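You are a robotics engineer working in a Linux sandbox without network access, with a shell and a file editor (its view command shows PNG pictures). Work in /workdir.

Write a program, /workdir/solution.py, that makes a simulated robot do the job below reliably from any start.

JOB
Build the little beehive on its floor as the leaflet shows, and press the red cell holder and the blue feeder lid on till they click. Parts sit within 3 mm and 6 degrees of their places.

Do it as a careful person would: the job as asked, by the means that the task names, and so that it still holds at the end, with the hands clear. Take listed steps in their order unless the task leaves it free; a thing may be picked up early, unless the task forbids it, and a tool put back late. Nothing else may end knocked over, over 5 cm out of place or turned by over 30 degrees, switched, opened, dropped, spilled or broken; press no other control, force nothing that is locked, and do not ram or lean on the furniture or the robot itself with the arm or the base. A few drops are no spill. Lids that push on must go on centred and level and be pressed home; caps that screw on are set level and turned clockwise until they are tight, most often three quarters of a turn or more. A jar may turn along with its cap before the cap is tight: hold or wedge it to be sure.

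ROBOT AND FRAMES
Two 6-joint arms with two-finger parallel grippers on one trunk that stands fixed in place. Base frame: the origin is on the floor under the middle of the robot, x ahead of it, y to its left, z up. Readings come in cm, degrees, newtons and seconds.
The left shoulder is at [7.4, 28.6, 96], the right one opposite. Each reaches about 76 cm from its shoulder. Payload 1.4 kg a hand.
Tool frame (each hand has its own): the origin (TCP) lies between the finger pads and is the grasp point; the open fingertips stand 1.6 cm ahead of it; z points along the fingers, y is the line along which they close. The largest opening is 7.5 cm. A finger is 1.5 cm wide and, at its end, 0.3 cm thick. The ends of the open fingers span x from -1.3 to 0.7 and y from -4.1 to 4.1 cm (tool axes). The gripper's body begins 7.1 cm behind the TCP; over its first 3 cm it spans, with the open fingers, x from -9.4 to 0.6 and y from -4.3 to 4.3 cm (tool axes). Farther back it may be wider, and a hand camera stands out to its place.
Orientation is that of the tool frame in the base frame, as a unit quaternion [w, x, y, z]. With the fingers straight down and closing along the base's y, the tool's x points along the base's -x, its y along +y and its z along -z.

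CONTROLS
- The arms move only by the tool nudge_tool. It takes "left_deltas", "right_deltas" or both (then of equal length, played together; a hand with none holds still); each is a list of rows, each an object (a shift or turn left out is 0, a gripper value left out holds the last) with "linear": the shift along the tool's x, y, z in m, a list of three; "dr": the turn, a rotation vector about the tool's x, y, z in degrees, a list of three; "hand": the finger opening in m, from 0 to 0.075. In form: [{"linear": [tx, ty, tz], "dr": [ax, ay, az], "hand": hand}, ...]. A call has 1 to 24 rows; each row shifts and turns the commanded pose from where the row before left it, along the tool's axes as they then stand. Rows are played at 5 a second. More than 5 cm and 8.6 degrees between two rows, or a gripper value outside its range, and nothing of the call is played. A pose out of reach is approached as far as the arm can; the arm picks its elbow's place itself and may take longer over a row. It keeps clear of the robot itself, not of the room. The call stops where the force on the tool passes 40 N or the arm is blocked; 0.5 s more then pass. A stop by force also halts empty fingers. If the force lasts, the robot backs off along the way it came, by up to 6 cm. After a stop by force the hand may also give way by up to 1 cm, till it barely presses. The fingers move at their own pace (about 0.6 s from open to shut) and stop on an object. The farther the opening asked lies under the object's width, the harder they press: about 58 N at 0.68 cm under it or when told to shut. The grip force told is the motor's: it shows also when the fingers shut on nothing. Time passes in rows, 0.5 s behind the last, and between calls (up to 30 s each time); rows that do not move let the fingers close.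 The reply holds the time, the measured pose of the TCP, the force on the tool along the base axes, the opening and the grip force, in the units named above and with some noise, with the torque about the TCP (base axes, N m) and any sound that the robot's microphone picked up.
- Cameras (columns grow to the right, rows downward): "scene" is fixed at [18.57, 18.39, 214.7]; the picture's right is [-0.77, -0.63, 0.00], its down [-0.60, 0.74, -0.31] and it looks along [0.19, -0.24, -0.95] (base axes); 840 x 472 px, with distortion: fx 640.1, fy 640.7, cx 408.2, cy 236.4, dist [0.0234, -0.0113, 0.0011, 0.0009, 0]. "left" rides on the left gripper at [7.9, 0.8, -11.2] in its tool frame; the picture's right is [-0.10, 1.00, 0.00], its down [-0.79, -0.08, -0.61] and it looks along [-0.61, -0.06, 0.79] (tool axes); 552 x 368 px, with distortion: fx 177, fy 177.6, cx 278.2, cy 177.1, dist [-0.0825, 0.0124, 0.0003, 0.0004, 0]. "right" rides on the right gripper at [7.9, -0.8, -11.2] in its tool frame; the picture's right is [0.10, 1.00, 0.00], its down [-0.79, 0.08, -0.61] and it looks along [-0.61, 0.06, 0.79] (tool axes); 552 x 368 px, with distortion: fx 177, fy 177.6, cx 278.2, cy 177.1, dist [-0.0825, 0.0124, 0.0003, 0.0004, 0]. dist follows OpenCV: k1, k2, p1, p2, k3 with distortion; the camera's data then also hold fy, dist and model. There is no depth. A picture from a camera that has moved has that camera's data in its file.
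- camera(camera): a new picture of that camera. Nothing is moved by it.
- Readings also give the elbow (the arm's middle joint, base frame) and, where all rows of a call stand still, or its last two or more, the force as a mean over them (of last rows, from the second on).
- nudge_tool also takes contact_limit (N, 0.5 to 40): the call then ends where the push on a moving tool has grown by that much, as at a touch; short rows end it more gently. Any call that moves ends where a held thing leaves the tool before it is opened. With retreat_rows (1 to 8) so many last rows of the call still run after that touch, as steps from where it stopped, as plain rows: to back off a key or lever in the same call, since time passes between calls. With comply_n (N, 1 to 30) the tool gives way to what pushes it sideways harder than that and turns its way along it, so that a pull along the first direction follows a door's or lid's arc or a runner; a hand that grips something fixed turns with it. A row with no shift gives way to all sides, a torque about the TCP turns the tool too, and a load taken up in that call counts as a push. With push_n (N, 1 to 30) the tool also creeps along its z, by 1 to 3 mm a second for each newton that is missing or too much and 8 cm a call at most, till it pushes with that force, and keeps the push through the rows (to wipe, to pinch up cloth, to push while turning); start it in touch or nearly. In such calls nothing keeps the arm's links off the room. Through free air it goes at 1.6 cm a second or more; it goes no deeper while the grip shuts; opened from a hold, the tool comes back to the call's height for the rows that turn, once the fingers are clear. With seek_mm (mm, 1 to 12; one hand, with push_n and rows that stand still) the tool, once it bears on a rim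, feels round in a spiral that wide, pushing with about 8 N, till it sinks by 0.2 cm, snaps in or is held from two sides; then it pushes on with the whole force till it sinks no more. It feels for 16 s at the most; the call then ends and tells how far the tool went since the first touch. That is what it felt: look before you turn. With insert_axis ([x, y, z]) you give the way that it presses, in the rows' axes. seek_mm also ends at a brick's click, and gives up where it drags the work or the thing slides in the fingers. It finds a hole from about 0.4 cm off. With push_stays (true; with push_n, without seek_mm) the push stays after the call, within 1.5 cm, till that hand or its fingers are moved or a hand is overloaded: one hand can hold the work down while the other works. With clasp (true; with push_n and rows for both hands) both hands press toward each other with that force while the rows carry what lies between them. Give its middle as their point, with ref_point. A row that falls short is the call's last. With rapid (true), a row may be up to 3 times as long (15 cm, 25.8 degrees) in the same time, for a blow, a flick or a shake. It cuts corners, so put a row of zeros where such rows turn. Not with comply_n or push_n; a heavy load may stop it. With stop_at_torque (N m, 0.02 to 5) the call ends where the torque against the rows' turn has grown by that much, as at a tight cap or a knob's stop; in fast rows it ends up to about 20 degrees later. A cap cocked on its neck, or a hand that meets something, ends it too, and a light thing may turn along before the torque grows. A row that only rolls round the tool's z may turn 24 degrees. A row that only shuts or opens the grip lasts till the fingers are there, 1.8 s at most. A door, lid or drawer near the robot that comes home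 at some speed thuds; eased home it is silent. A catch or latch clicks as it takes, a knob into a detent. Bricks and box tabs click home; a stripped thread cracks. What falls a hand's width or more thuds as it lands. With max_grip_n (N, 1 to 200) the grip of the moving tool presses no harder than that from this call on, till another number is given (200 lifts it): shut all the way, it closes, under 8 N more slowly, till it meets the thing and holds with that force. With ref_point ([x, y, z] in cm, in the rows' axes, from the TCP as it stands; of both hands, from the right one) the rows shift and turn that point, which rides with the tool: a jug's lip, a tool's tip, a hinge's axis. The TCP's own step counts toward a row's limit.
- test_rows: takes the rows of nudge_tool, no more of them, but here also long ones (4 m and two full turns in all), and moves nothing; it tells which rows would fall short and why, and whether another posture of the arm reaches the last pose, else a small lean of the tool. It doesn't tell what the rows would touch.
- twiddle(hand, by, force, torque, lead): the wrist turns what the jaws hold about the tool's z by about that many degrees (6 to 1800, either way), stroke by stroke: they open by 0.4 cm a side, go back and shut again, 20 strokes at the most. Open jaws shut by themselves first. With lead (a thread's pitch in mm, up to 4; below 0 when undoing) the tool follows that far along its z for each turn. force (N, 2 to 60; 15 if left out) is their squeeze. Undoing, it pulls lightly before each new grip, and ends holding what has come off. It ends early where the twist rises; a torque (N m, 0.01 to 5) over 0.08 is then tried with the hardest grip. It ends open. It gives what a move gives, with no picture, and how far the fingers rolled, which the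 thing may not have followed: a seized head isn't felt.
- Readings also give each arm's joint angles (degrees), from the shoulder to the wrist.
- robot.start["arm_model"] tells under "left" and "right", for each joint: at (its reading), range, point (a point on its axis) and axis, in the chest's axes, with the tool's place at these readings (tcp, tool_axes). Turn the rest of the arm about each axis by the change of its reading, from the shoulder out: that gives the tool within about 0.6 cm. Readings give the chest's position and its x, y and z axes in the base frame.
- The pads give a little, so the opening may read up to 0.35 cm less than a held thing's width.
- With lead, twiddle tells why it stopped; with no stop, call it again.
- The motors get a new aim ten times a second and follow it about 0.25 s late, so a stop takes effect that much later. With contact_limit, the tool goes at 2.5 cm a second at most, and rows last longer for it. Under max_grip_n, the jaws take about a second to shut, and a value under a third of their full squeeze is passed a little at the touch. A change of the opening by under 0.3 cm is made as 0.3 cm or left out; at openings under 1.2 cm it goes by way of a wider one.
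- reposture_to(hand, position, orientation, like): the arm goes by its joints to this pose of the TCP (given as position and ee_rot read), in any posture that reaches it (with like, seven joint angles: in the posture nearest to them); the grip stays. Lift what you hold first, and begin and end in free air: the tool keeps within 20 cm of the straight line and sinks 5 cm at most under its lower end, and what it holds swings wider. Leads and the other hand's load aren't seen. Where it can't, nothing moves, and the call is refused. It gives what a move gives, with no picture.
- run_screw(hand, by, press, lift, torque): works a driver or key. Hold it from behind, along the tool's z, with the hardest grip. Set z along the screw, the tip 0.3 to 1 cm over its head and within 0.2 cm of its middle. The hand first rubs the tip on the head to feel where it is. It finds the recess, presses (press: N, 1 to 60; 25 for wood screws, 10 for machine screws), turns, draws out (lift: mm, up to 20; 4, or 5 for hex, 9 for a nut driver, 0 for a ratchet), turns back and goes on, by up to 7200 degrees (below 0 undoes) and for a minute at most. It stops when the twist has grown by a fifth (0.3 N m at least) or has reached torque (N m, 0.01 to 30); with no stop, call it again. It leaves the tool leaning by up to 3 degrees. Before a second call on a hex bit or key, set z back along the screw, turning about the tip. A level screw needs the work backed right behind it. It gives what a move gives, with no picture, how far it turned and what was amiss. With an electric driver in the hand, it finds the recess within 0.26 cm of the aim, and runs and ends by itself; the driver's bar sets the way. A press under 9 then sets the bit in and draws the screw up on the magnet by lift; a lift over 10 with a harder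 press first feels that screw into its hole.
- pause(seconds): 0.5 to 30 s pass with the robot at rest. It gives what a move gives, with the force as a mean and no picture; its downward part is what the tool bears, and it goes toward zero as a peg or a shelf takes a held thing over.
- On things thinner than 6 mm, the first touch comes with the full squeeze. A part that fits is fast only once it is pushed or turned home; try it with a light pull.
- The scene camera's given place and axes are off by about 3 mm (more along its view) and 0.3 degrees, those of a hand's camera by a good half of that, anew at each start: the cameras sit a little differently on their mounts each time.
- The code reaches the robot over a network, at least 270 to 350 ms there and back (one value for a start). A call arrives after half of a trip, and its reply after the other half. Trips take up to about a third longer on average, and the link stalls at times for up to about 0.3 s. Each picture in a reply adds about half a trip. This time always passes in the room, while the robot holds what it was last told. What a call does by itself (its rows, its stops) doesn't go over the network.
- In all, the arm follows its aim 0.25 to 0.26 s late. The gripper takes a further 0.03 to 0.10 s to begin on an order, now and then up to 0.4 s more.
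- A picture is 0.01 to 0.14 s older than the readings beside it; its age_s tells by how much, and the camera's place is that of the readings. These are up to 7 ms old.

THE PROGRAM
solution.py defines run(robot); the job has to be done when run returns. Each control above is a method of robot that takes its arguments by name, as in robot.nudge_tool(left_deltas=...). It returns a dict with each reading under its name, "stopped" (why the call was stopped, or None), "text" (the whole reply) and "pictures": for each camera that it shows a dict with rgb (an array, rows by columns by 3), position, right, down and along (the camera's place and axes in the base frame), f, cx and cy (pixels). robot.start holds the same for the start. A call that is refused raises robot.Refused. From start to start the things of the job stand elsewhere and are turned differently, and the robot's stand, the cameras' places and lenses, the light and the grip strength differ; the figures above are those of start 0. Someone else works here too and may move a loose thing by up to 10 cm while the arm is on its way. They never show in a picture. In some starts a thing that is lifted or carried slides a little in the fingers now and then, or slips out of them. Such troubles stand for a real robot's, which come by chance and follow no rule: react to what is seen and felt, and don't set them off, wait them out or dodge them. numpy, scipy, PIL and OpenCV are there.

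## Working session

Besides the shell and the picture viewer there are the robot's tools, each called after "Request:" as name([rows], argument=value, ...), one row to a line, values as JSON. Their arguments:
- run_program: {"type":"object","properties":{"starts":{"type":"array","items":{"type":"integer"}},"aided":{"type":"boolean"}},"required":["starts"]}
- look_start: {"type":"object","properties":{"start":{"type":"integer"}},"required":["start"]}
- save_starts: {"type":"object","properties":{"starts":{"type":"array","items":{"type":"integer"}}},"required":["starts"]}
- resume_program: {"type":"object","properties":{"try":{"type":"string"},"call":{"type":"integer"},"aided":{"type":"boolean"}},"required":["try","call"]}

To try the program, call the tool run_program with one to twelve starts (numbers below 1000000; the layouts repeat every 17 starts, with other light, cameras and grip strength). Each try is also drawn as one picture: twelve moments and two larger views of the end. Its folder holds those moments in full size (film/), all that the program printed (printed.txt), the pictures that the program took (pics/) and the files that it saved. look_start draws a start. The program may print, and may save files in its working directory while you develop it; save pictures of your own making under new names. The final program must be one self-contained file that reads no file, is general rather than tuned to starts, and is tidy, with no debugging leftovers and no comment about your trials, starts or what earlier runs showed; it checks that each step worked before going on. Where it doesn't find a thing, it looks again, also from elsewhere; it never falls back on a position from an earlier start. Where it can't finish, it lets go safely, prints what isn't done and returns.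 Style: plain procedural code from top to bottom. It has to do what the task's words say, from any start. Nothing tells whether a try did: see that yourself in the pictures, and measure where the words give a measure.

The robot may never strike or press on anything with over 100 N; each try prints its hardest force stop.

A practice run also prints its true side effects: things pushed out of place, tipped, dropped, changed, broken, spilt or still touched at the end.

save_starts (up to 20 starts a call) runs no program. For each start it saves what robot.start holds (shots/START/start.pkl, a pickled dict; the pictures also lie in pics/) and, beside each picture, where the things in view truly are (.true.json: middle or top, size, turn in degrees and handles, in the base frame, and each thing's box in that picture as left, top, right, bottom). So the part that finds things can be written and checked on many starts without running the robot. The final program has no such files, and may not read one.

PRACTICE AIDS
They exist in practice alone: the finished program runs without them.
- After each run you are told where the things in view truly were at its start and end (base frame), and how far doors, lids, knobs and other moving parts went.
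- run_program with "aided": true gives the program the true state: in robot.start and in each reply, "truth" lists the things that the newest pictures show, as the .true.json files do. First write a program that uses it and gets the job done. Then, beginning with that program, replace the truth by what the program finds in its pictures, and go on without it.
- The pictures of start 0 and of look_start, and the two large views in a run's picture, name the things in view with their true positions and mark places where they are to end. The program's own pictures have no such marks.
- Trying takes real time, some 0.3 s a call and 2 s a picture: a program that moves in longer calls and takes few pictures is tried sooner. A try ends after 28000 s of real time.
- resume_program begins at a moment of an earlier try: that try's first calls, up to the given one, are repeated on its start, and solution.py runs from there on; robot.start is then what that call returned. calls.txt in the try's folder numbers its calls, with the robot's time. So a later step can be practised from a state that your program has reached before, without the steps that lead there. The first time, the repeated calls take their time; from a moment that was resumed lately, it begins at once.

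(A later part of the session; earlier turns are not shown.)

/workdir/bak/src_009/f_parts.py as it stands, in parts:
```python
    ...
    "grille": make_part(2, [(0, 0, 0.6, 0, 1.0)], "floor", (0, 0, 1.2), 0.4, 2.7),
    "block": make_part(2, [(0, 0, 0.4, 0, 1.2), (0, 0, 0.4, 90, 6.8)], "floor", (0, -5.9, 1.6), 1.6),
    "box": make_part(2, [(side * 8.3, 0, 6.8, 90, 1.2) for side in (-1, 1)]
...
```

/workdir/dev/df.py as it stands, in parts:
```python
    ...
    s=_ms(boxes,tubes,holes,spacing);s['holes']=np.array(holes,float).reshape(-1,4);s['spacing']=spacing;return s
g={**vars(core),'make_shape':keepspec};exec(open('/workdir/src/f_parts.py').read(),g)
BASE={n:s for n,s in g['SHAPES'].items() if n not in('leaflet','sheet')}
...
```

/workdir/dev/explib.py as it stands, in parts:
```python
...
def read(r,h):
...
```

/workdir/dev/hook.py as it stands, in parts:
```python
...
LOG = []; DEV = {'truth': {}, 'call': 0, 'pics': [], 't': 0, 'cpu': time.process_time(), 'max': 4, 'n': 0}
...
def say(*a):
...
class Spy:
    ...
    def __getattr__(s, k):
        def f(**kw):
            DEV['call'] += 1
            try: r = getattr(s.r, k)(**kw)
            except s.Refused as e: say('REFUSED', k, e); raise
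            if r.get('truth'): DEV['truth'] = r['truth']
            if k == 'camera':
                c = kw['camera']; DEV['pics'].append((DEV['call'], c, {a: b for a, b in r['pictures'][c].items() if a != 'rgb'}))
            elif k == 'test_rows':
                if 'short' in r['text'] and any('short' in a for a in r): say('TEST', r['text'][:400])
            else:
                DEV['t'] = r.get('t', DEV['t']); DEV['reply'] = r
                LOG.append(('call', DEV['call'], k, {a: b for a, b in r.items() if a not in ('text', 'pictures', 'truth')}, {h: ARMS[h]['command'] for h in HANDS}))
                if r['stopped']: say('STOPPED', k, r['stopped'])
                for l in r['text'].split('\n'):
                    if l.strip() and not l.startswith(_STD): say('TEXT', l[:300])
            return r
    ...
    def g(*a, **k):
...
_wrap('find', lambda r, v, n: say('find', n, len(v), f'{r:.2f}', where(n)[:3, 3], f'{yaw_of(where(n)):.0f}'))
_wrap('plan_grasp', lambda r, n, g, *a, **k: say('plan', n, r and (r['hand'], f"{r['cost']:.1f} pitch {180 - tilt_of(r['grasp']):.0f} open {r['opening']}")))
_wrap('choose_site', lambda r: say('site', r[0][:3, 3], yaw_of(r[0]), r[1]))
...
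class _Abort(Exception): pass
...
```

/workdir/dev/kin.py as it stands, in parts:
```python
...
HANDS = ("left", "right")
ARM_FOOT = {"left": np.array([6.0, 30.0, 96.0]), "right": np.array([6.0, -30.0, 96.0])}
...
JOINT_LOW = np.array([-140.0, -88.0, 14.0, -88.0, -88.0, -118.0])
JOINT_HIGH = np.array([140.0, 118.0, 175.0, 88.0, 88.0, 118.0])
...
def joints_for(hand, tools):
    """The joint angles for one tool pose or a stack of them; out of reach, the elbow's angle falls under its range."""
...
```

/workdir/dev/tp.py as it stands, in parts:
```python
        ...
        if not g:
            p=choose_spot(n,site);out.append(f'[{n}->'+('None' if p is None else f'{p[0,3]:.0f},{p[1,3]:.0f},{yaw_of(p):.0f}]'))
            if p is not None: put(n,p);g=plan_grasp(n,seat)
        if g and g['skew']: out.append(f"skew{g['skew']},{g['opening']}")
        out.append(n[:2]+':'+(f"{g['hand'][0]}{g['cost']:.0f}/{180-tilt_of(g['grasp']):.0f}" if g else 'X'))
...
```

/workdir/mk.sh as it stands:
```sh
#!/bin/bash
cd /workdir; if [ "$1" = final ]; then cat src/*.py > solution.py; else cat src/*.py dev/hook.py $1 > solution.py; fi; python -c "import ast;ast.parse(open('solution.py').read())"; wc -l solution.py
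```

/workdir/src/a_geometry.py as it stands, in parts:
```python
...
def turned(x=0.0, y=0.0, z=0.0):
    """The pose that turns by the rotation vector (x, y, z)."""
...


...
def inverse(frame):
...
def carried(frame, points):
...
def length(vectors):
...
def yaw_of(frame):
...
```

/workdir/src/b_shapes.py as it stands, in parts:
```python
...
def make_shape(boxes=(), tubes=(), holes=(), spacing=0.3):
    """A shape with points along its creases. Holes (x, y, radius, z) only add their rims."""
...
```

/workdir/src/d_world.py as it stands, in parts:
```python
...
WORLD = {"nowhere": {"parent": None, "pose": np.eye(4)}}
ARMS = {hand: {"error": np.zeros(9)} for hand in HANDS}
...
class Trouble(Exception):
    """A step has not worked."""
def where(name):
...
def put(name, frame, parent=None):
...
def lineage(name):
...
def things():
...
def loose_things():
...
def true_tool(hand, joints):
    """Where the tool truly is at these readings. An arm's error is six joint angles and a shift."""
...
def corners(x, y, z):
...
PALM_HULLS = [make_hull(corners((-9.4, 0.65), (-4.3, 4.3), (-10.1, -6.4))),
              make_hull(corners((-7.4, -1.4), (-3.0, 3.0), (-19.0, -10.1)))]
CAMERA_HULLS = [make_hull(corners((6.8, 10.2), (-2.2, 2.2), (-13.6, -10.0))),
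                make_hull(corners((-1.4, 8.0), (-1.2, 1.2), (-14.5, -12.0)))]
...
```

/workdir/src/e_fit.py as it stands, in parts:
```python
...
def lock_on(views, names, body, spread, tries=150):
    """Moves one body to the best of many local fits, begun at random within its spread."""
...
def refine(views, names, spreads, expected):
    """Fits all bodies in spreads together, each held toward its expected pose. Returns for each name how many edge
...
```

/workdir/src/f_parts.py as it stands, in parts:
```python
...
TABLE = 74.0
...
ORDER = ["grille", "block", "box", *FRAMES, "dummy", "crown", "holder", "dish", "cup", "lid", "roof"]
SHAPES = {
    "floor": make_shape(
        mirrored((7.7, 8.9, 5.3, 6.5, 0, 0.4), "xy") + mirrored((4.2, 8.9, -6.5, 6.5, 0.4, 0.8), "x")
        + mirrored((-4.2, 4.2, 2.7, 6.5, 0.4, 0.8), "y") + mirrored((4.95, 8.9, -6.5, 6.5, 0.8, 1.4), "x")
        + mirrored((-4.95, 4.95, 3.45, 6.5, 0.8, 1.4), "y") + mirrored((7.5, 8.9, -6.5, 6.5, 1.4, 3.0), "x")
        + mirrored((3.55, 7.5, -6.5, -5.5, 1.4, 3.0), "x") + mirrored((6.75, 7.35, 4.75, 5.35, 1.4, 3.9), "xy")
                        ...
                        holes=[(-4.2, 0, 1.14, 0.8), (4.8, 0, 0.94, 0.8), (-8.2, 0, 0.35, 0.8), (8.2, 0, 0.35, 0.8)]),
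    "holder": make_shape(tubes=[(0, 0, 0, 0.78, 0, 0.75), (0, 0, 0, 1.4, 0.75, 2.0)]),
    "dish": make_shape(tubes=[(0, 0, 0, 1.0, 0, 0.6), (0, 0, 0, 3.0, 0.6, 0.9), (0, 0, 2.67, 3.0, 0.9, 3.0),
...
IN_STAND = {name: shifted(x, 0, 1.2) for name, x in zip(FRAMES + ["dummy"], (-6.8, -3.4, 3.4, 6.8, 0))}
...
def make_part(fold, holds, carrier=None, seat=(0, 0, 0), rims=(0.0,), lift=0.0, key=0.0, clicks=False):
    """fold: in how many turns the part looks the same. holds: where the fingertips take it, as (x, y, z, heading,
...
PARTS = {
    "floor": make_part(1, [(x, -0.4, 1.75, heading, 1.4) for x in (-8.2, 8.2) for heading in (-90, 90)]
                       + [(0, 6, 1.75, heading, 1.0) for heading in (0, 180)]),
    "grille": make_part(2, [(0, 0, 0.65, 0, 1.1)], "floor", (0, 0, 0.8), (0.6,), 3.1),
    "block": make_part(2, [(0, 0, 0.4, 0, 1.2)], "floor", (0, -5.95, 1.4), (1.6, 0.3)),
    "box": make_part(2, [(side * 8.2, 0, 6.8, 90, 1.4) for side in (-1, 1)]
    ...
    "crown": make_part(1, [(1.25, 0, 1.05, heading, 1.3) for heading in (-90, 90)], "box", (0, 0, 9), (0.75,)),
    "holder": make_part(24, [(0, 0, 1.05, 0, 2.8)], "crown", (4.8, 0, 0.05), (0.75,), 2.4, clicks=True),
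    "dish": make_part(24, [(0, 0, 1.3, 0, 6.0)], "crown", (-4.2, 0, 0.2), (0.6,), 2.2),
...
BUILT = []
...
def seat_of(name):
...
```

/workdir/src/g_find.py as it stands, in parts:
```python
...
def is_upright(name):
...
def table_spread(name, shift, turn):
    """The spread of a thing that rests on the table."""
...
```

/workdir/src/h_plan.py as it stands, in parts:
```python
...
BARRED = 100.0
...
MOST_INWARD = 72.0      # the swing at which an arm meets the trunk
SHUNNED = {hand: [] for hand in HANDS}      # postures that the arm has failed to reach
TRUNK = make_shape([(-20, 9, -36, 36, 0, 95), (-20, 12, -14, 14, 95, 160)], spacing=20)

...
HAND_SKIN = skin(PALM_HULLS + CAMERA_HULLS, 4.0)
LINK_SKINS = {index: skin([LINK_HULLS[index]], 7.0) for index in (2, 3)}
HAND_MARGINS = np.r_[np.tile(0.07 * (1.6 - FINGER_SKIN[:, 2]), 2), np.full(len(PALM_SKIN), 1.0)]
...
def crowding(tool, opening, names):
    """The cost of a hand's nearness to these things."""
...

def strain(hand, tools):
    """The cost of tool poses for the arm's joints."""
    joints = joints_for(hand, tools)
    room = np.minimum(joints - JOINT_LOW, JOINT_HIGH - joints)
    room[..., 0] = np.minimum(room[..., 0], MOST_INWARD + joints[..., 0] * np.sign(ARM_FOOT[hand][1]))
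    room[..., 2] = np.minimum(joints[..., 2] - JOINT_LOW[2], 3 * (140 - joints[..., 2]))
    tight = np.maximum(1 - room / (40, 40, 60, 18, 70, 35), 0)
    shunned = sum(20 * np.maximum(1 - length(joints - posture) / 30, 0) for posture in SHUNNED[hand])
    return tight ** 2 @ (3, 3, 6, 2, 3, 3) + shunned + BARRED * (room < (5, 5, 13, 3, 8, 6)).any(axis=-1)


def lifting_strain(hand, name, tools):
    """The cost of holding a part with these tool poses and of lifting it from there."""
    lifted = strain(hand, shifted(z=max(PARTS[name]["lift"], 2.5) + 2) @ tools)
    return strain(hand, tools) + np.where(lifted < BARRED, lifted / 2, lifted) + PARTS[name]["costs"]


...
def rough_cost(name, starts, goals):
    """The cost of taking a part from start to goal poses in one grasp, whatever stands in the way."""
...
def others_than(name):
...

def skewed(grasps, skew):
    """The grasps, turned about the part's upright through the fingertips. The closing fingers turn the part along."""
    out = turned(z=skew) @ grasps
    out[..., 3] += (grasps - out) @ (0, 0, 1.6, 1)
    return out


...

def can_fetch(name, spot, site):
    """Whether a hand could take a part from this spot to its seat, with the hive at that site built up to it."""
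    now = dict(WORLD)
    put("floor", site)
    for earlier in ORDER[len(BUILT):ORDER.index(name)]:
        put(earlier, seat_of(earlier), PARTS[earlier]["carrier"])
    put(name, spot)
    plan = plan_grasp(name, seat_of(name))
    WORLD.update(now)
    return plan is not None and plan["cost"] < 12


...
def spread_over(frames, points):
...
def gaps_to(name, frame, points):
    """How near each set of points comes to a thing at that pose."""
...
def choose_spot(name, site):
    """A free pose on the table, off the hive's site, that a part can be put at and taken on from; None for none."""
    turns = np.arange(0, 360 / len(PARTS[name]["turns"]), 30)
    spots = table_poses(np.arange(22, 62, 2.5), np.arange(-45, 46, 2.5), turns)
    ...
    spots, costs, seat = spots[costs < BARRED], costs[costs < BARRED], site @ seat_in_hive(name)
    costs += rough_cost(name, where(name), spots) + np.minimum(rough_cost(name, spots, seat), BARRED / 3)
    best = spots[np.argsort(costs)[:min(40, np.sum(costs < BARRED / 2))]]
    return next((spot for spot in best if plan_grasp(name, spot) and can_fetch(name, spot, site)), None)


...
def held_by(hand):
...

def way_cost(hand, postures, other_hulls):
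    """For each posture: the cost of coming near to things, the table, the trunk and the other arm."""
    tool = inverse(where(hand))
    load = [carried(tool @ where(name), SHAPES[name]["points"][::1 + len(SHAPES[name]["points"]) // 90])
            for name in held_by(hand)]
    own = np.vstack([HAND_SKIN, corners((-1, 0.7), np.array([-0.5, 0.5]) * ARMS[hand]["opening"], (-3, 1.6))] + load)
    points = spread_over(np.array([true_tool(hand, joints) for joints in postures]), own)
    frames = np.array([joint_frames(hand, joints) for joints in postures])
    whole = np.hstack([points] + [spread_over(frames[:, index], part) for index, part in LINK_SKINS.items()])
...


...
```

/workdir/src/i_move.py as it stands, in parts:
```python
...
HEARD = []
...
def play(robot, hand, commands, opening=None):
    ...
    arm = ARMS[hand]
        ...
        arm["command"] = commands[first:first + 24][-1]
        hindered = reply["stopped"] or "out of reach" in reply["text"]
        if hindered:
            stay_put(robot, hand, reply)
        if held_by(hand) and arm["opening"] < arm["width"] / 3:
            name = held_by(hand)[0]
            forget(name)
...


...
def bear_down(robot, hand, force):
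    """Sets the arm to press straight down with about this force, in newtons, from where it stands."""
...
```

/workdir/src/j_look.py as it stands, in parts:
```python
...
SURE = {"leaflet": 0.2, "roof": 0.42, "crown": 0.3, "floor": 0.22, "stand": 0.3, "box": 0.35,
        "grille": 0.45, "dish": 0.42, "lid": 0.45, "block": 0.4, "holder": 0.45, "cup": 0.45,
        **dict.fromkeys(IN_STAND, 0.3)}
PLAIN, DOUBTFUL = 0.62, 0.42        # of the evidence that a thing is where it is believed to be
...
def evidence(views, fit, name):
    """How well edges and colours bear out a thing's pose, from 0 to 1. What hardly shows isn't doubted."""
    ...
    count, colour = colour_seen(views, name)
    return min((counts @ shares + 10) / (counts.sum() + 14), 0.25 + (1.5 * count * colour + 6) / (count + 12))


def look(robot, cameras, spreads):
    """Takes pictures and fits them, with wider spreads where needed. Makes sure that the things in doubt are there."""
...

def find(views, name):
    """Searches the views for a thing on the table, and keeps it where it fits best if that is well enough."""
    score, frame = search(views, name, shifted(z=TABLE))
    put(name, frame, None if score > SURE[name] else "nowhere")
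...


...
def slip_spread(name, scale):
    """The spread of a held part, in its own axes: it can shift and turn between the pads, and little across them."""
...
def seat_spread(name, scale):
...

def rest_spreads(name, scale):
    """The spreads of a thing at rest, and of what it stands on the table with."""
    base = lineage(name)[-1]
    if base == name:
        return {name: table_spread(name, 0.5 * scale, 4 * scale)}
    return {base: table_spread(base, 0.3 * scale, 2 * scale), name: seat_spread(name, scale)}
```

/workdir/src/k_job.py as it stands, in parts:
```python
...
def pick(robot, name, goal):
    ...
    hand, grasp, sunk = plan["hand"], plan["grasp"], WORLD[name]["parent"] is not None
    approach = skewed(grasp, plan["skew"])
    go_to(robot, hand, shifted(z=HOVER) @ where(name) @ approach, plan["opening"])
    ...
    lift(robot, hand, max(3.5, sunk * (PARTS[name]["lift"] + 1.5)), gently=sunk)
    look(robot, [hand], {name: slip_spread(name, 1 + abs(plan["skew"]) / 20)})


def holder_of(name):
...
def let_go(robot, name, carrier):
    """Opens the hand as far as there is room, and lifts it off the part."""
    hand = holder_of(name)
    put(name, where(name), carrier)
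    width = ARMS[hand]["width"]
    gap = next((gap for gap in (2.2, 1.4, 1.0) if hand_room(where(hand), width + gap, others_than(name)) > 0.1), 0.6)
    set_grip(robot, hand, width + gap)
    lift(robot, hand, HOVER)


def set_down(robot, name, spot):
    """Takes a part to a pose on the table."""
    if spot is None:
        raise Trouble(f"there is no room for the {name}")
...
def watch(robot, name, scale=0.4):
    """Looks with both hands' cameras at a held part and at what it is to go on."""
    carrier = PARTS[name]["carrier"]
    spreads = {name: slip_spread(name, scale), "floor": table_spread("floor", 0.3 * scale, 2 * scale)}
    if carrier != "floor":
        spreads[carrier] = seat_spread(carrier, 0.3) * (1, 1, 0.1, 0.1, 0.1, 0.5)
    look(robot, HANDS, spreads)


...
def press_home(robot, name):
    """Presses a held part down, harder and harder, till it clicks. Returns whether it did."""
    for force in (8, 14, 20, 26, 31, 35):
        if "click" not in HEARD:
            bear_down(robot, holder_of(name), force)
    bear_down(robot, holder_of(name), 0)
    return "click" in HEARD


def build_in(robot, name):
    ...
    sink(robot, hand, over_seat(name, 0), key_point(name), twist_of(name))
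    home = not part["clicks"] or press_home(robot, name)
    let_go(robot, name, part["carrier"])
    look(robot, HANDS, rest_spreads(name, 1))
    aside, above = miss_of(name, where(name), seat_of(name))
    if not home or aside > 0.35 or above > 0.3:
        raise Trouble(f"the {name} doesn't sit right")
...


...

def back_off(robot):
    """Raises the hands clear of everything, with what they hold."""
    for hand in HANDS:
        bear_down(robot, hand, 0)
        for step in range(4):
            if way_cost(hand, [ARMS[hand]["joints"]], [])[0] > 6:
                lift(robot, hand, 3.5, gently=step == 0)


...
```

```bash
cd /workdir && grep -h "TEST\|TEXT" runs/012*/trace.txt | grep -v "stops so far" | cut -c1-330 | head -20; python - <<'EOF'
def sub(f,a,b,n=1):
    s=open(f).read(); assert s.count(a)>=1,(f,a); open(f,'w').write(s.replace(a,b) if n==0 else s.replace(a,b,n))
s=open('src/h_plan.py').read()
a=s.index('def strain');b=s.index('def lifting_strain')
s=s[:a]+'''def strain(hand, tools):
    """The cost of tool poses for the arm's joints and for coming near to the trunk."""
    joints = joints_for(hand, tools)
    room = np.minimum(joints - JOINT_LOW, JOINT_HIGH - joints)
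    room[..., 0] = np.minimum(room[..., 0], MOST_INWARD + joints[..., 0] * np.sign(ARM_FOOT[hand][1]))
    ahead = np.min(tools[..., 0, :3] @ HAND_CORNERS.T, axis=-1) + tools[..., 0, 3] - TRUNK["high"][0]
    room = np.concatenate([room, ahead[..., None]], axis=-1)
    tight = np.maximum(1 - room / (40, 40, 60, 18, 70, 35, 10), 0)
    shunned = sum(20 * np.maximum(1 - length(joints - posture) / 30, 0) for posture in SHUNNED[hand])
    return tight ** 2 @ (3, 3, 6, 2, 3, 3, 5) + shunned + BARRED * (room < (5, 5, 13, 3, 8, 6, 3.5)).any(axis=-1)


'''+s[b:]
s=s.replace("TRUNK = make_shape([(-20, 9, -36, 36, 0, 95), (-20, 12, -14, 14, 95, 160)], spacing=20)","TRUNK = make_shape([(-20, 14, -50, 50, 0, 97), (-20, 12, -14, 14, 97, 160)], spacing=20)")
s=s.replace("LINK_SKINS = {","HAND_CORNERS = np.vstack([PALM_HULLS[0][\"corners\"], CAMERA_HULLS[0][\"corners\"]])\nLINK_SKINS = {")
a=s.index('def skewed');b=s.index('def can_fetch')
s=s[:a]+'''def askew(grasps, skew, lean):
    """The grasps, turned about the part's upright and leant aside. The closing fingers bring the part into line."""
    out = turned(z=skew) @ grasps @ turned(x=lean)
    out[..., 3] += (grasps - out) @ (0, 0, 1.6, 1)
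    return out


def skew_cost(name, skew, lean):
    """The cost of a grasp that is askew. The part has to have room to turn."""
    points = carried(where(name) @ turned(z=skew), SHAPES[name]["points"])
    room = min(gaps_to(other, where(other), points) for other in others_than(name)) if skew else 1
    return abs(skew) / 6 + abs(lean) / 4 + BARRED * (room < 0.5)


def best_grasp(name, goal, slants):
    """The best plan to take a part to the goal with one of these pairs of skew and lean; None if there is none."""
    part = PARTS[name]
    grasps = part["turns"][:, None] @ part["grasps"]
    tools = where(name) @ np.concatenate([askew(grasps, *slant) for slant in slants]), goal @ grasps
    costs = [np.array([lifting_strain(hand, name, end) for hand in HANDS]) for end in tools]
    costs[0] += np.repeat([skew_cost(name, *slant) for slant in slants], len(grasps))[:, None]
    openings = {}
    while True:
        totals = 0.6 * costs[0].min(axis=1) + costs[1].min(axis=1)
        side, index = np.unravel_index(totals.argmin(), totals.shape)
        if totals[side, index] >= BARRED / 2:
            return None
        keys = [(end, costs[end][side, :, index].argmin(), index) for end in (0, 1)]
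        width, way = part["widths"][index], keys[0][1]
        slant = slants[way // len(grasps)]
        if all(key in openings for key in keys):
            return {"cost": totals[side, index], "hand": HANDS[side], "opening": openings[keys[0]], "width": width,
                    "grasp": grasps[way % len(grasps), index], "slant": slant}
        end, way, _ = key = next(key for key in keys if key not in openings)
        tool = tools[end][way, index]
        if end == 0:
            wide = width + 2.4 + abs(slant[0]) / 10
            cost, openings[key] = min((crowding(tool, opening, things()) + wide - opening, opening)
                                      for opening in np.minimum(wide - np.array([0, 0.8, 1.4]), 7.5))
        else:
            cost, openings[key] = crowding(tool, width + 0.6, others_than(name)), None
        costs[end][:, way, index] += cost


def plan_grasp(name, goal):
    """The hand, grasp and opening to take a part to the goal; askew only if no hand can take it squarely at all."""
    plan = best_grasp(name, goal, [(0, 0)])
    if plan or name not in loose_things() or best_grasp(name, where(name), [(0, 0)]):
        return plan
    skews = range(-45, 46, 15) if is_upright(name) and not PARTS[name]["round"] else [0]
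    return best_grasp(name, goal, list(itertools.product(skews, (0, -7, 7, -14, 14))))


'''+s[b:]
s=s.replace('''    costs += rough_cost(name, where(name), spots) + np.minimum(rough_cost(name, spots, seat), BARRED / 3)
    best = spots[np.argsort(costs)[:min(40, np.sum(costs < BARRED / 2))]]
    return next((spot for spot in best if''','''    costs += rough_cost(name, where(name), spots) + np.minimum(rough_cost(name, spots, seat), BARRED / 3)
    return next((spot for spot in spots[np.argsort(costs)[:40]] if''')
open('src/h_plan.py','w').write(s)
sub('src/k_job.py','skewed(grasp, plan["skew"])','askew(grasp, *plan["slant"])')
sub('src/k_job.py','1 + abs(plan["skew"]) / 20','1 + np.abs(plan["slant"]).sum() / 20')
sub('src/f_parts.py','make_part(2, [(0, 0, 0.4, 0, 1.2)], "floor"','make_part(2, [(0, 0, 0.4, 0, 1.2), (0, 0, 0.4, 90, 6.8)], "floor"')
sub('dev/tp.py','''if g and g['skew']: out.append(f"skew{g['skew']},{g['opening']}")''','''if g and any(g['slant']): out.append(f"skew{g['slant']},{g['opening']}")''')
sub('dev/tp.py','''f'{p[0,3]:.0f},{p[1,3]:.0f},{yaw_of(p):.0f}]'))''','''f'{p[0,3]:.0f},{p[1,3]:.0f},{yaw_of(p):.0f}] {plan_grasp(n,p)["slant"]} w{plan_grasp(n,p)["width"]}'))''')
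EOF
export OMP_NUM_THREADS=1 OPENBLAS_NUM_THREADS=1; cd dev; (python tp.py 0 1 2 3 4 5 6 7 8 > /tmp/a.txt &  python tp.py 9 10 11 12 13 14 15 16 > /tmp/b.txt; wait); cat /tmp/a.txt /tmp/b.txt
```

```text
[131 280s] TEXT stopped in row 9 (right hand): the held thing left the tool; the commanded pose is now the measured one
[188 396s] TEST right hand would fall short: row 12, 13, 14 (row 12: the arm would meet the robot's body; short by 0.6 cm and 1.0 degrees; no clear posture reaches the last pose from here; it does with the tool turned by [9.0, 10.0, 7.0] degrees about the base axes)
[194 410s] TEXT right hand out of reach, approached as far as the arm can: row 10 (row 10: joint 4 at its end (1 is at the shoulder); short by 2.6 cm and 5.0 degrees)
[198 416s] TEXT right hand out of reach, approached as far as the arm can: row 6 (row 6: joint 4 at its end (1 is at the shoulder); short by 0.7 cm and 1.0 degrees)
[202 419s] TEXT stopped in row 7 (left hand): the held thing left the tool; the commanded pose is now the measured one
[321 647s] TEXT heard: snap
[460 946s] TEXT heard: snap
[463 951s] TEXT stopped in row 4 (left hand): the arm was blocked; the commanded pose is now the measured one
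0 site 42,-12,-75 5s grille->40,30 block->30,-30 dish->50,38 holder->54,-28 floor r0 gr:l2/30 bl:r1/22 bo:r1/30 fr:r3/15 fr:r1/15 fr:r1/15 fr:r0/15 du:r2/15 cr:r1/22 ho:r0/15 di:l2/30 cu:r0/8 li:l3/30 ro:l2/45 6s
1 site 42,-6,-90 3s grille->54,38 dish->57,2 holder->52,-38 floor r2 gr:l1/22 bl:l1/22 bo:r1/38 fr:r4/22 fr:r1/22 fr:r1/15 fr:r0/15 du:r2/15 cr:l2/30 ho:r0/8 di:l2/30 cu:r2/8 li:l1/22 ro:l2/45 4s
2 site 38,-4,-30 6s grille->50,10 block->50,-20 dish->44,35 cup->27,-40 holder->57,-20 floor r1 gr:l1/15 bl:r6/22 bo:r0/15 fr:r4/15 fr:r1/15 fr:r1/15 fr:r0/15 du:r3/15 cr:l1/22 ho:r1/15 di:l1/15 cu:r2/8 li:l2/15 ro:l4/52 7s
3 site 36,-6,-90 6s grille->54,40 block->44,12 dish->60,10 holder->60,-38 floor r0 gr:l2/15 bl:l2/30 bo:r0/8 fr:r5/8 fr:r2/8 fr:r1/0 fr:r0/0 du:r3/0 cr:l5/15 ho:r1/22 di:l1/30 cu:l1/22 li:l2/15 ro:l1/38 7s
4 site 44,-12,-75 5s grille->52,32 dish->30,25 holder->47,-28 floor r1 gr:l1/38 bl:r0/15 bo:r0/8 fr:r3/15 fr:r1/15 fr:r1/15 fr:r0/15 du:r3/15 cr:r2/15 ho:r0/8 di:l3/30 cu:r1/22 li:l3/30 ro:l2/52 6s
5 site 36,-6,-30 4s grille->60,38 block->40,8 dish->27,35 holder->27,-18 floor r0 gr:l2/22 bl:r2/8 bo:r0/8 fr:r5/0 fr:r2/0 fr:r2/8 fr:r1/8 du:r4/8 cr:l1/22 ho:r4/22 di:l1/22 cu:r1/38 li:l2/15 ro:l2/30 6s
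6 site 38,-4,105 6s grille->50,-25 block->44,20 dish->30,32 floor r0 gr:r0/15 bl:l0/22 bo:r1/30 fr:r3/8 fr:r1/8 fr:r1/15 fr:r1/15 du:r3/15 cr:l2/8 ho:r4/7 di:l3/22 cu:r0/15 li:l2/23 ro:l1/30 7s
7 site 42,-10,-60 4s grille->30,-42 block->32,-32 cup->37,-45 holder->34,-28 floor r0 gr:r0/15 bl:r3/15 bo:r1/38 fr:r3/15 fr:r0/15 fr:r1/15 fr:r0/15 du:r2/15 cr:r2/8 ho:r0/8 di:r1/15 cu:r0/15 li:l2/22 ro:l3/45 5s
8 site 44,-4,-90 4s grille->57,-22 block->57,-40 dish->54,35 holder->47,-40 floor r2 gr:r2/22 bl:r0/22 bo:r2/45 fr:r4/30 fr:r1/22 fr:r1/22 fr:r0/22 du:r3/15 cr:l2/30 ho:r0/15 di:l1/22 cu:r0/22 li:l1/22 skew(-30, 7),7.2 ro:l8/52 5s
9 site 50,-6,-80 4s floor r0 gr:r1/22 [block->30,-2,30] (0, 0) w6.8 bl:r1/7 bo:r0/22 fr:r4/30 fr:r2/30 fr:r2/22 fr:r1/22 du:r3/22 cr:r3/30 ho:r6/30 di:r2/30 cu:r3/22 li:l3/30 ro:l3/52 5s
10 site 38,-4,-90 4s grille->42,32 block->44,-38 dish->57,40 floor l1 gr:l1/15 bl:r2/22 bo:r0/22 fr:r5/15 fr:r2/15 fr:r1/8 fr:r0/8 du:r3/8 cr:l2/15 ho:r0/8 di:l1/22 cu:r2/15 li:l1/15 ro:l2/38 6s
11 site 50,-14,-45 3s grille->57,25 block->37,-45 holder->60,-32 floor r1 gr:l2/45 bl:r1/15 bo:r2/45 fr:r3/22 fr:r1/22 fr:r1/22 fr:r0/30 du:r3/30 cr:r1/30 ho:r1/22 di:r1/15 cu:r1/22 li:l5/38 skew(30, 0),7.2 ro:l6/52 4s
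12 site 42,-6,-90 3s grille->52,32 block->34,32 dish->34,40 cup->34,-40 holder->42,30 floor r1 gr:l1/22 bl:l2/8 bo:r1/30 fr:r4/22 fr:r1/22 fr:r1/15 fr:r0/15 du:r2/15 cr:l2/30 ho:l3/30 di:l1/22 cu:r1/22 li:l1/22 ro:l1/45 4s
13 site 38,-6,-30 9s grille->44,18 floor r0 gr:l1/15 bl:r2/22 bo:r0/0 fr:r3/8 fr:r1/8 fr:r1/8 fr:r1/8 du:r3/15 cr:l2/30 ho:r1/22 di:r1/22 cu:r0/22 li:l2/23 ro:l2/30 9s
14 site 36,-4,-30 6s grille->44,8 block->42,-22 holder->42,-40 floor r2 gr:l1/8 bl:r0/7 bo:r0/8 fr:r5/0 fr:r2/8 fr:r2/8 fr:r1/8 du:r4/8 cr:l2/7 ho:r0/8 di:r6/0 cu:l1/38 li:l2/0 ro:l2/22 7s
15 site 46,-4,-90 4s grille->57,32 block->37,40 holder->60,0 floor r2 gr:l1/30 bl:l1/15 bo:r1/38 fr:r4/30 fr:r1/30 fr:r1/22 fr:r0/22 du:r3/22 cr:l2/38 skew(0, 7),5.199999999999999 ho:r8/45 di:r2/38 cu:r2/38 li:l1/22 skew(30, -7),7.2 ro:l9/52 6s
16 site 38,-6,90 3s grille->57,35 block->52,-20 dish->34,32 holder->32,-22 floor r1 gr:l1/22 bl:r1/7 bo:r3/30 fr:r3/8 fr:r0/8 fr:r1/15 fr:r0/15 du:r3/15 cr:l2/15 ho:r3/15 di:l2/30 cu:r2/38 li:l3/30 ro:l1/38 5s
```

```bash
cd /workdir && python - <<'EOF'
def sub(f,a,b,n=1):
    s=open(f).read(); assert s.count(a)>=1,(f,a); open(f,'w').write(s.replace(a,b) if n==0 else s.replace(a,b,n))
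sub('src/h_plan.py','''    plan = plan_grasp(name, seat_of(name))
    WORLD.update(now)''','''    plan = best_grasp(name, seat_of(name), [(0, 0)])
    WORLD.update(now)''')
sub('src/h_plan.py','''def way_cost(hand, postures, other_hulls):
    """For each posture: the cost of coming near to things, the table, the trunk and the other arm."""
    tool = inverse(where(hand))
    load = [carried(tool @ where(name), SHAPES[name]["points"][::1 + len(SHAPES[name]["points"]) // 90])
            for name in held_by(hand)]
    own = np.vstack([HAND_SKIN, corners((-1, 0.7), np.array([-0.5, 0.5]) * ARMS[hand]["opening"], (-3, 1.6))] + load)
    points = spread_over(np.array([true_tool(hand, joints) for joints in postures]), own)
''','''def hand_and_load(hand):
    """Points on a hand and on what it holds, in the tool's axes."""
    tool = inverse(where(hand))
    load = [carried(tool @ where(name), SHAPES[name]["points"][::1 + len(SHAPES[name]["points"]) // 90])
            for name in held_by(hand)]
    return np.vstack([HAND_SKIN, corners((-1, 0.7), np.array([-0.5, 0.5]) * ARMS[hand]["opening"], (-3, 1.6))] + load)


def is_clear(hand):
    """Whether a hand and its load are well away from the table and the things on it."""
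    points = carried(where(hand), hand_and_load(hand))
    gaps = [gaps_to(name, where(name), points) for name in things() if hand not in lineage(name)]
    return min(gaps + [points[:, 2].min() - TABLE]) > 2


def way_cost(hand, postures, other_hulls):
    """For each posture: the cost of coming near to things, the table, the trunk and the other arm."""
    points = spread_over(np.array([true_tool(hand, joints) for joints in postures]), hand_and_load(hand))
''')
sub('src/i_move.py','''        hindered = reply["stopped"] or "out of reach" in reply["text"]
        if hindered:
''','''        hindered = reply["stopped"] or "out of reach" in reply["text"]
        if "out of reach" in reply["text"]:
            SHUNNED[hand].append(arm["command"])
        if hindered:
''')
sub('src/j_look.py','''    return min((counts @ shares + 10) / (counts.sum() + 14), 0.25 + (1.5 * count * colour + 6) / (count + 12))''',
'''    by_colour = max(0.25, counts.sum() / 400 - 0.1) + (1.5 * count * colour + 6) / (count + 12)
    return min((counts @ shares + 10) / (counts.sum() + 14), by_colour)''')
sub('src/j_look.py','''    return {base: table_spread(base, 0.3 * scale, 2 * scale), name: seat_spread(name, scale)}''',
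'''    return {**carrier_spreads(WORLD[name]["parent"], scale), name: seat_spread(name, scale)}''')
sub('src/j_look.py','''def rest_spreads(name, scale):''','''def carrier_spreads(name, scale):
    """The spreads of a thing that carries another, and of what it stands on the table with."""
    base = lineage(name)[-1]
    return {name: seat_spread(name, 0.3) * (1, 1, 0.1, 0.1, 0.1, 0.5) if name != base else None,
            base: table_spread(base, 0.3 * scale, 2 * scale)}


def rest_spreads(name, scale):''')
sub('src/j_look.py','''    return {name: seat_spread(name, 0.3) * (1, 1, 0.1, 0.1, 0.1, 0.5) if name != base else None,
            base: table_spread(base, 0.3 * scale, 2 * scale)}
''','''    spreads = {base: table_spread(base, 0.3 * scale, 2 * scale)}
    if name != base:
        spreads[name] = seat_spread(name, 0.5) * (1, 1, 0.1, 0.1, 0.1, 0.3)
    return spreads
''')
sub('src/j_look.py','''    """The spreads of a thing at rest, and of what it stands on the table with."""
    base = lineage(name)[-1]
    if base == name:
''','''    """The spreads of a thing at rest, and of what carries it."""
    if WORLD[name]["parent"] is None:
''')
sub('src/k_job.py','''    carrier = PARTS[name]["carrier"]
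    spreads = {name: slip_spread(name, scale), "floor": table_spread("floor", 0.3 * scale, 2 * scale)}
    if carrier != "floor":
        spreads[carrier] = seat_spread(carrier, 0.3) * (1, 1, 0.1, 0.1, 0.1, 0.5)
    look(robot, HANDS, spreads)
''','''    look(robot, HANDS, {name: slip_spread(name, scale), **carrier_spreads(PARTS[name]["carrier"], scale)})
''')
sub('src/k_job.py','''    for force in (8, 14, 20, 26, 31, 35):
        if "click" not in HEARD:
            bear_down(robot, holder_of(name), force)
    bear_down(robot, holder_of(name), 0)
    return "click" in HEARD
''','''    hand = holder_of(name)
    try:
        for force in (9, 15, 20, 25, 29, 32, 35):
            if not HEARD:
                bear_down(robot, hand, force)
    except Trouble:
        if not holder_of(name):
            raise
    bear_down(robot, hand, 0)
    return bool(HEARD)
''')
sub('src/k_job.py','''    home = not part["clicks"] or press_home(robot, name)
''','''    clicked = part["clicks"] and press_home(robot, name)
''')
sub('src/k_job.py','''    if not home or aside > 0.35 or above > 0.3:''','''    if not clicked and (part["clicks"] or aside > 0.35 or above > 0.3):''')
sub('src/k_job.py','''            if way_cost(hand, [ARMS[hand]["joints"]], [])[0] > 6:''','''            if not is_clear(hand):''')
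sub('src/f_parts.py','[(0, 0, 0, 0.78, 0, 0.75), (0, 0, 0, 1.4, 0.75, 2.0)]','[(0, 0, 0, 0.78, 0, 0.66), (0, 0, 0, 1.4, 0.66, 2.0)]')
sub('src/f_parts.py','(4.8, 0, 0.05), (0.75,)','(4.8, 0, 0.14), (0.66,)')
# finding a dropped part
sub('src/j_look.py','''def find(views, name):
    """Searches the views for a thing on the table, and keeps it where it fits best if that is well enough."""
''','''def find_in_place(views, name):
    """Looks whether a part that has been lost is in a slot of the stand or on its seat. Returns whether it is."""
    places = [("stand", slot) for slot in IN_STAND.values()] * (name in IN_STAND)
    places += [(PARTS[name]["carrier"], PARTS[name]["seat"])] * (name == ORDER[len(BUILT)])
    last = where(name)
    for carrier, place in [(carrier, where(carrier) @ place) for carrier, place in places if carrier in things()]:
        taken = any(length(where(other)[:3, 3] - place[:3, 3]) < 1 for other in things() if other in IN_STAND)
        if length((place - last)[:2, 3]) < 8 and not taken:
            put(name, place, carrier)
            lock_on(views, [name], name, seat_spread(name, 1))
            fit = refine(views, [name], {name: seat_spread(name, 1)}, {name: WORLD[name]["pose"]})
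            if fit[name][0] > 30 and evidence(views, fit, name) > 0.72:
                return True
            put(name, last, "nowhere")
    return False


def find(views, name):
    """Searches the views for a thing on the table, and keeps it where it fits best if that is well enough."""
    if name in PARTS and find_in_place(views, name):
        return 1.0
''')
sub('src/j_look.py','**dict.fromkeys(IN_STAND, 0.3)}','**dict.fromkeys(IN_STAND, 0.4)}')
sub('dev/hook.py',"if l.strip() and not l.startswith(_STD):","if l.strip() and not l.startswith(_STD) and 'stops so far' not in l:")
sub('dev/hook.py',"""open {r['opening']}")))""","""open {r['opening']} {r['slant']}")))""")
sub('dev/hook.py',"""def back_off(robot):
    if DEV['n'] > DEV['max']: raise _Abort()
""","""def back_off(robot):
    if DEV['n'] > DEV['max']: raise _Abort()
    pickle.dump(LOG, open('log.pkl', 'wb'))
""")
EOF
cat > dev/e10.py <<'EOF'
DEV['max'] = 12; DEV['fails'] = []
_bi = build_in
def build_in(robot, name):
    if DEV['fails'].count(name) >= 3 and not holder_of(name):
        say('SKIP', name); print('SKIP', name)
        if name in ('box', 'crown', 'dish'): raise _Abort()
        BUILT.append(name); return
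    try: _bi(robot, name)
    except Trouble as e:
        DEV['fails'].append(name); raise
_sv = survey
def survey(robot, wanted, least=1):
    _sv(robot, wanted, least)
    if BUILT or DEV['n']:
        name = ORDER[len(BUILT)]
        if name not in things():
            say('SKIP lost', name); print('SKIP lost', name)
            if name in ('box', 'crown', 'dish', 'roof'): raise _Abort()
            SURE.pop(name); ORDER.remove(name); raise Trouble('skipped')
EOF
./mk.sh dev/e10.py; export OMP_NUM_THREADS=1 OPENBLAS_NUM_THREADS=1; timeout 550 python dev/mock.py 4 2>&1 | tail; tail -5 /tmp/trace.txt | cut -c1-200
```

```text
1937 solution.py
    ~~~~^^^^^^^^^^
  File "solution.py", line 1806, in run
  File "/workdir/dev/mock.py", line 35, in survey
    SURVEY[:]=[(15,-25,110,75,0,0)];_sv(r,n);print(missing_things());f=fit_views
                                    ~~~^^^^^
  File "solution.py", line 1931, in survey
  File "solution.py", line 1931, in survey
  File "solution.py", line 1931, in survey
  [Previous line repeated 994 more times]
RecursionError: maximum recursion depth exceeded
```

```bash
cd /workdir && sed -i 's/_sv/_sv10/g' dev/e10.py && ./mk.sh dev/e10.py; export OMP_NUM_THREADS=1 OPENBLAS_NUM_THREADS=1; timeout 550 python dev/mock.py 4 2>&1 | tail; tail -5 /tmp/trace.txt | cut -c1-200
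```

```text
1937 solution.py
Traceback (most recent call last):
  File "/workdir/dev/mock.py", line 41, in <module>
    _run(Spy(R()));print(DEV['call'],DEV['t'])
    ~~~~^^^^^^^^^^
  File "solution.py", line 1819, in run
  File "solution.py", line 1790, in prepare_site
  File "solution.py", line 1070, in choose_spot
  File "solution.py", line 1070, in <genexpr>
  File "solution.py", line 993, in can_fetch
ValueError: 'dish' is not in list
[26 46s]    creep l  ask [0.04 0.   1.  ] got [ 0.04 -0.02  0.98] dq [ 0.   -1.25  0.    1.03  0.    0.  ] err [-0.08  0.02 -0.   -0.   -0.15  0.03]
[27 49s]    creep l  ask [0.29 0.01 3.48] got [ 0.29 -0.02  3.46] dq [ 0.   -2.94 -2.86  5.94  0.    0.  ] err [-0.08  0.04 -0.03  0.01 -0.15  0.03]
[28 49s] look 0.3s all 0.42 l:0.59,2.7 | grille n183 s0.31 c0.11 e1.00 d0.08,0.3
[28 49s] === set_down grille None
[28 49s] plan dish ('right', '1.5 pitch 38 open 7.5 (0, 0)')
```

```bash
cd /workdir && sed -i "s/^ORDER\[:\]=.*;DEV/DEV/" dev/mock.py; export OMP_NUM_THREADS=1 OPENBLAS_NUM_THREADS=1; timeout 550 python dev/mock.py 4 2>&1 | tail; grep "===\|TROUBLE" /tmp/trace.txt | cut -c1-200 | tail -40
```

```text
Traceback (most recent call last):
  File "/workdir/dev/mock.py", line 41, in <module>
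    _run(Spy(R()));print(DEV['call'],DEV['t'])
    ~~~~^^^^^^^^^^
  File "solution.py", line 1813, in run
  File "/workdir/dev/mock.py", line 35, in survey
    SURVEY[:]=[(15,-25,110,75,0,0)];_sv(r,n);print(missing_things());f=fit_views
                                    ~~~^^^^^
  File "solution.py", line 1936, in survey
_Abort
[135 246s] === build_in grille None
[147 270s] === pick block None
[163 296s] === pass_rim block None
[169 303s] === pass_rim block None
[175 313s] === build_in block None
[184 328s] === pick box None
[202 358s] === pass_rim box None
[209 369s] === build_in box None
[221 391s] === pick frame 1 None
[243 418s] === pass_rim frame 1 None
[250 430s] === build_in frame 1 None
[262 452s] === pick frame 2 None
[284 479s] === pass_rim frame 2 None
[291 491s] === build_in frame 2 None
[303 513s] === pick frame 3 None
[325 541s] === pass_rim frame 3 None
[332 553s] === build_in frame 3 None
[344 575s] === pick frame 4 None
[367 604s] === pass_rim frame 4 None
[374 616s] === build_in frame 4 None
[386 638s] === pick dummy None
[408 666s] === pass_rim dummy None
[415 678s] === build_in dummy None
[427 700s] === pick crown None
[444 729s] === pass_rim crown None
[451 740s] === build_in crown None
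[463 765s] === pick holder None
[479 790s] === pass_rim holder None
[481 794s] === press_home holder True
[486 800s] === build_in holder None
[497 822s] === pick dish None
[513 844s] === pass_rim dish None
[519 853s] === build_in dish None
[528 869s] === pick cup None
[544 889s] === pass_rim cup None
[551 900s] === build_in cup None
[561 919s] === pick lid None
[578 945s] === pass_rim lid None
[580 949s] === press_home lid True
[585 955s] === build_in lid None
```

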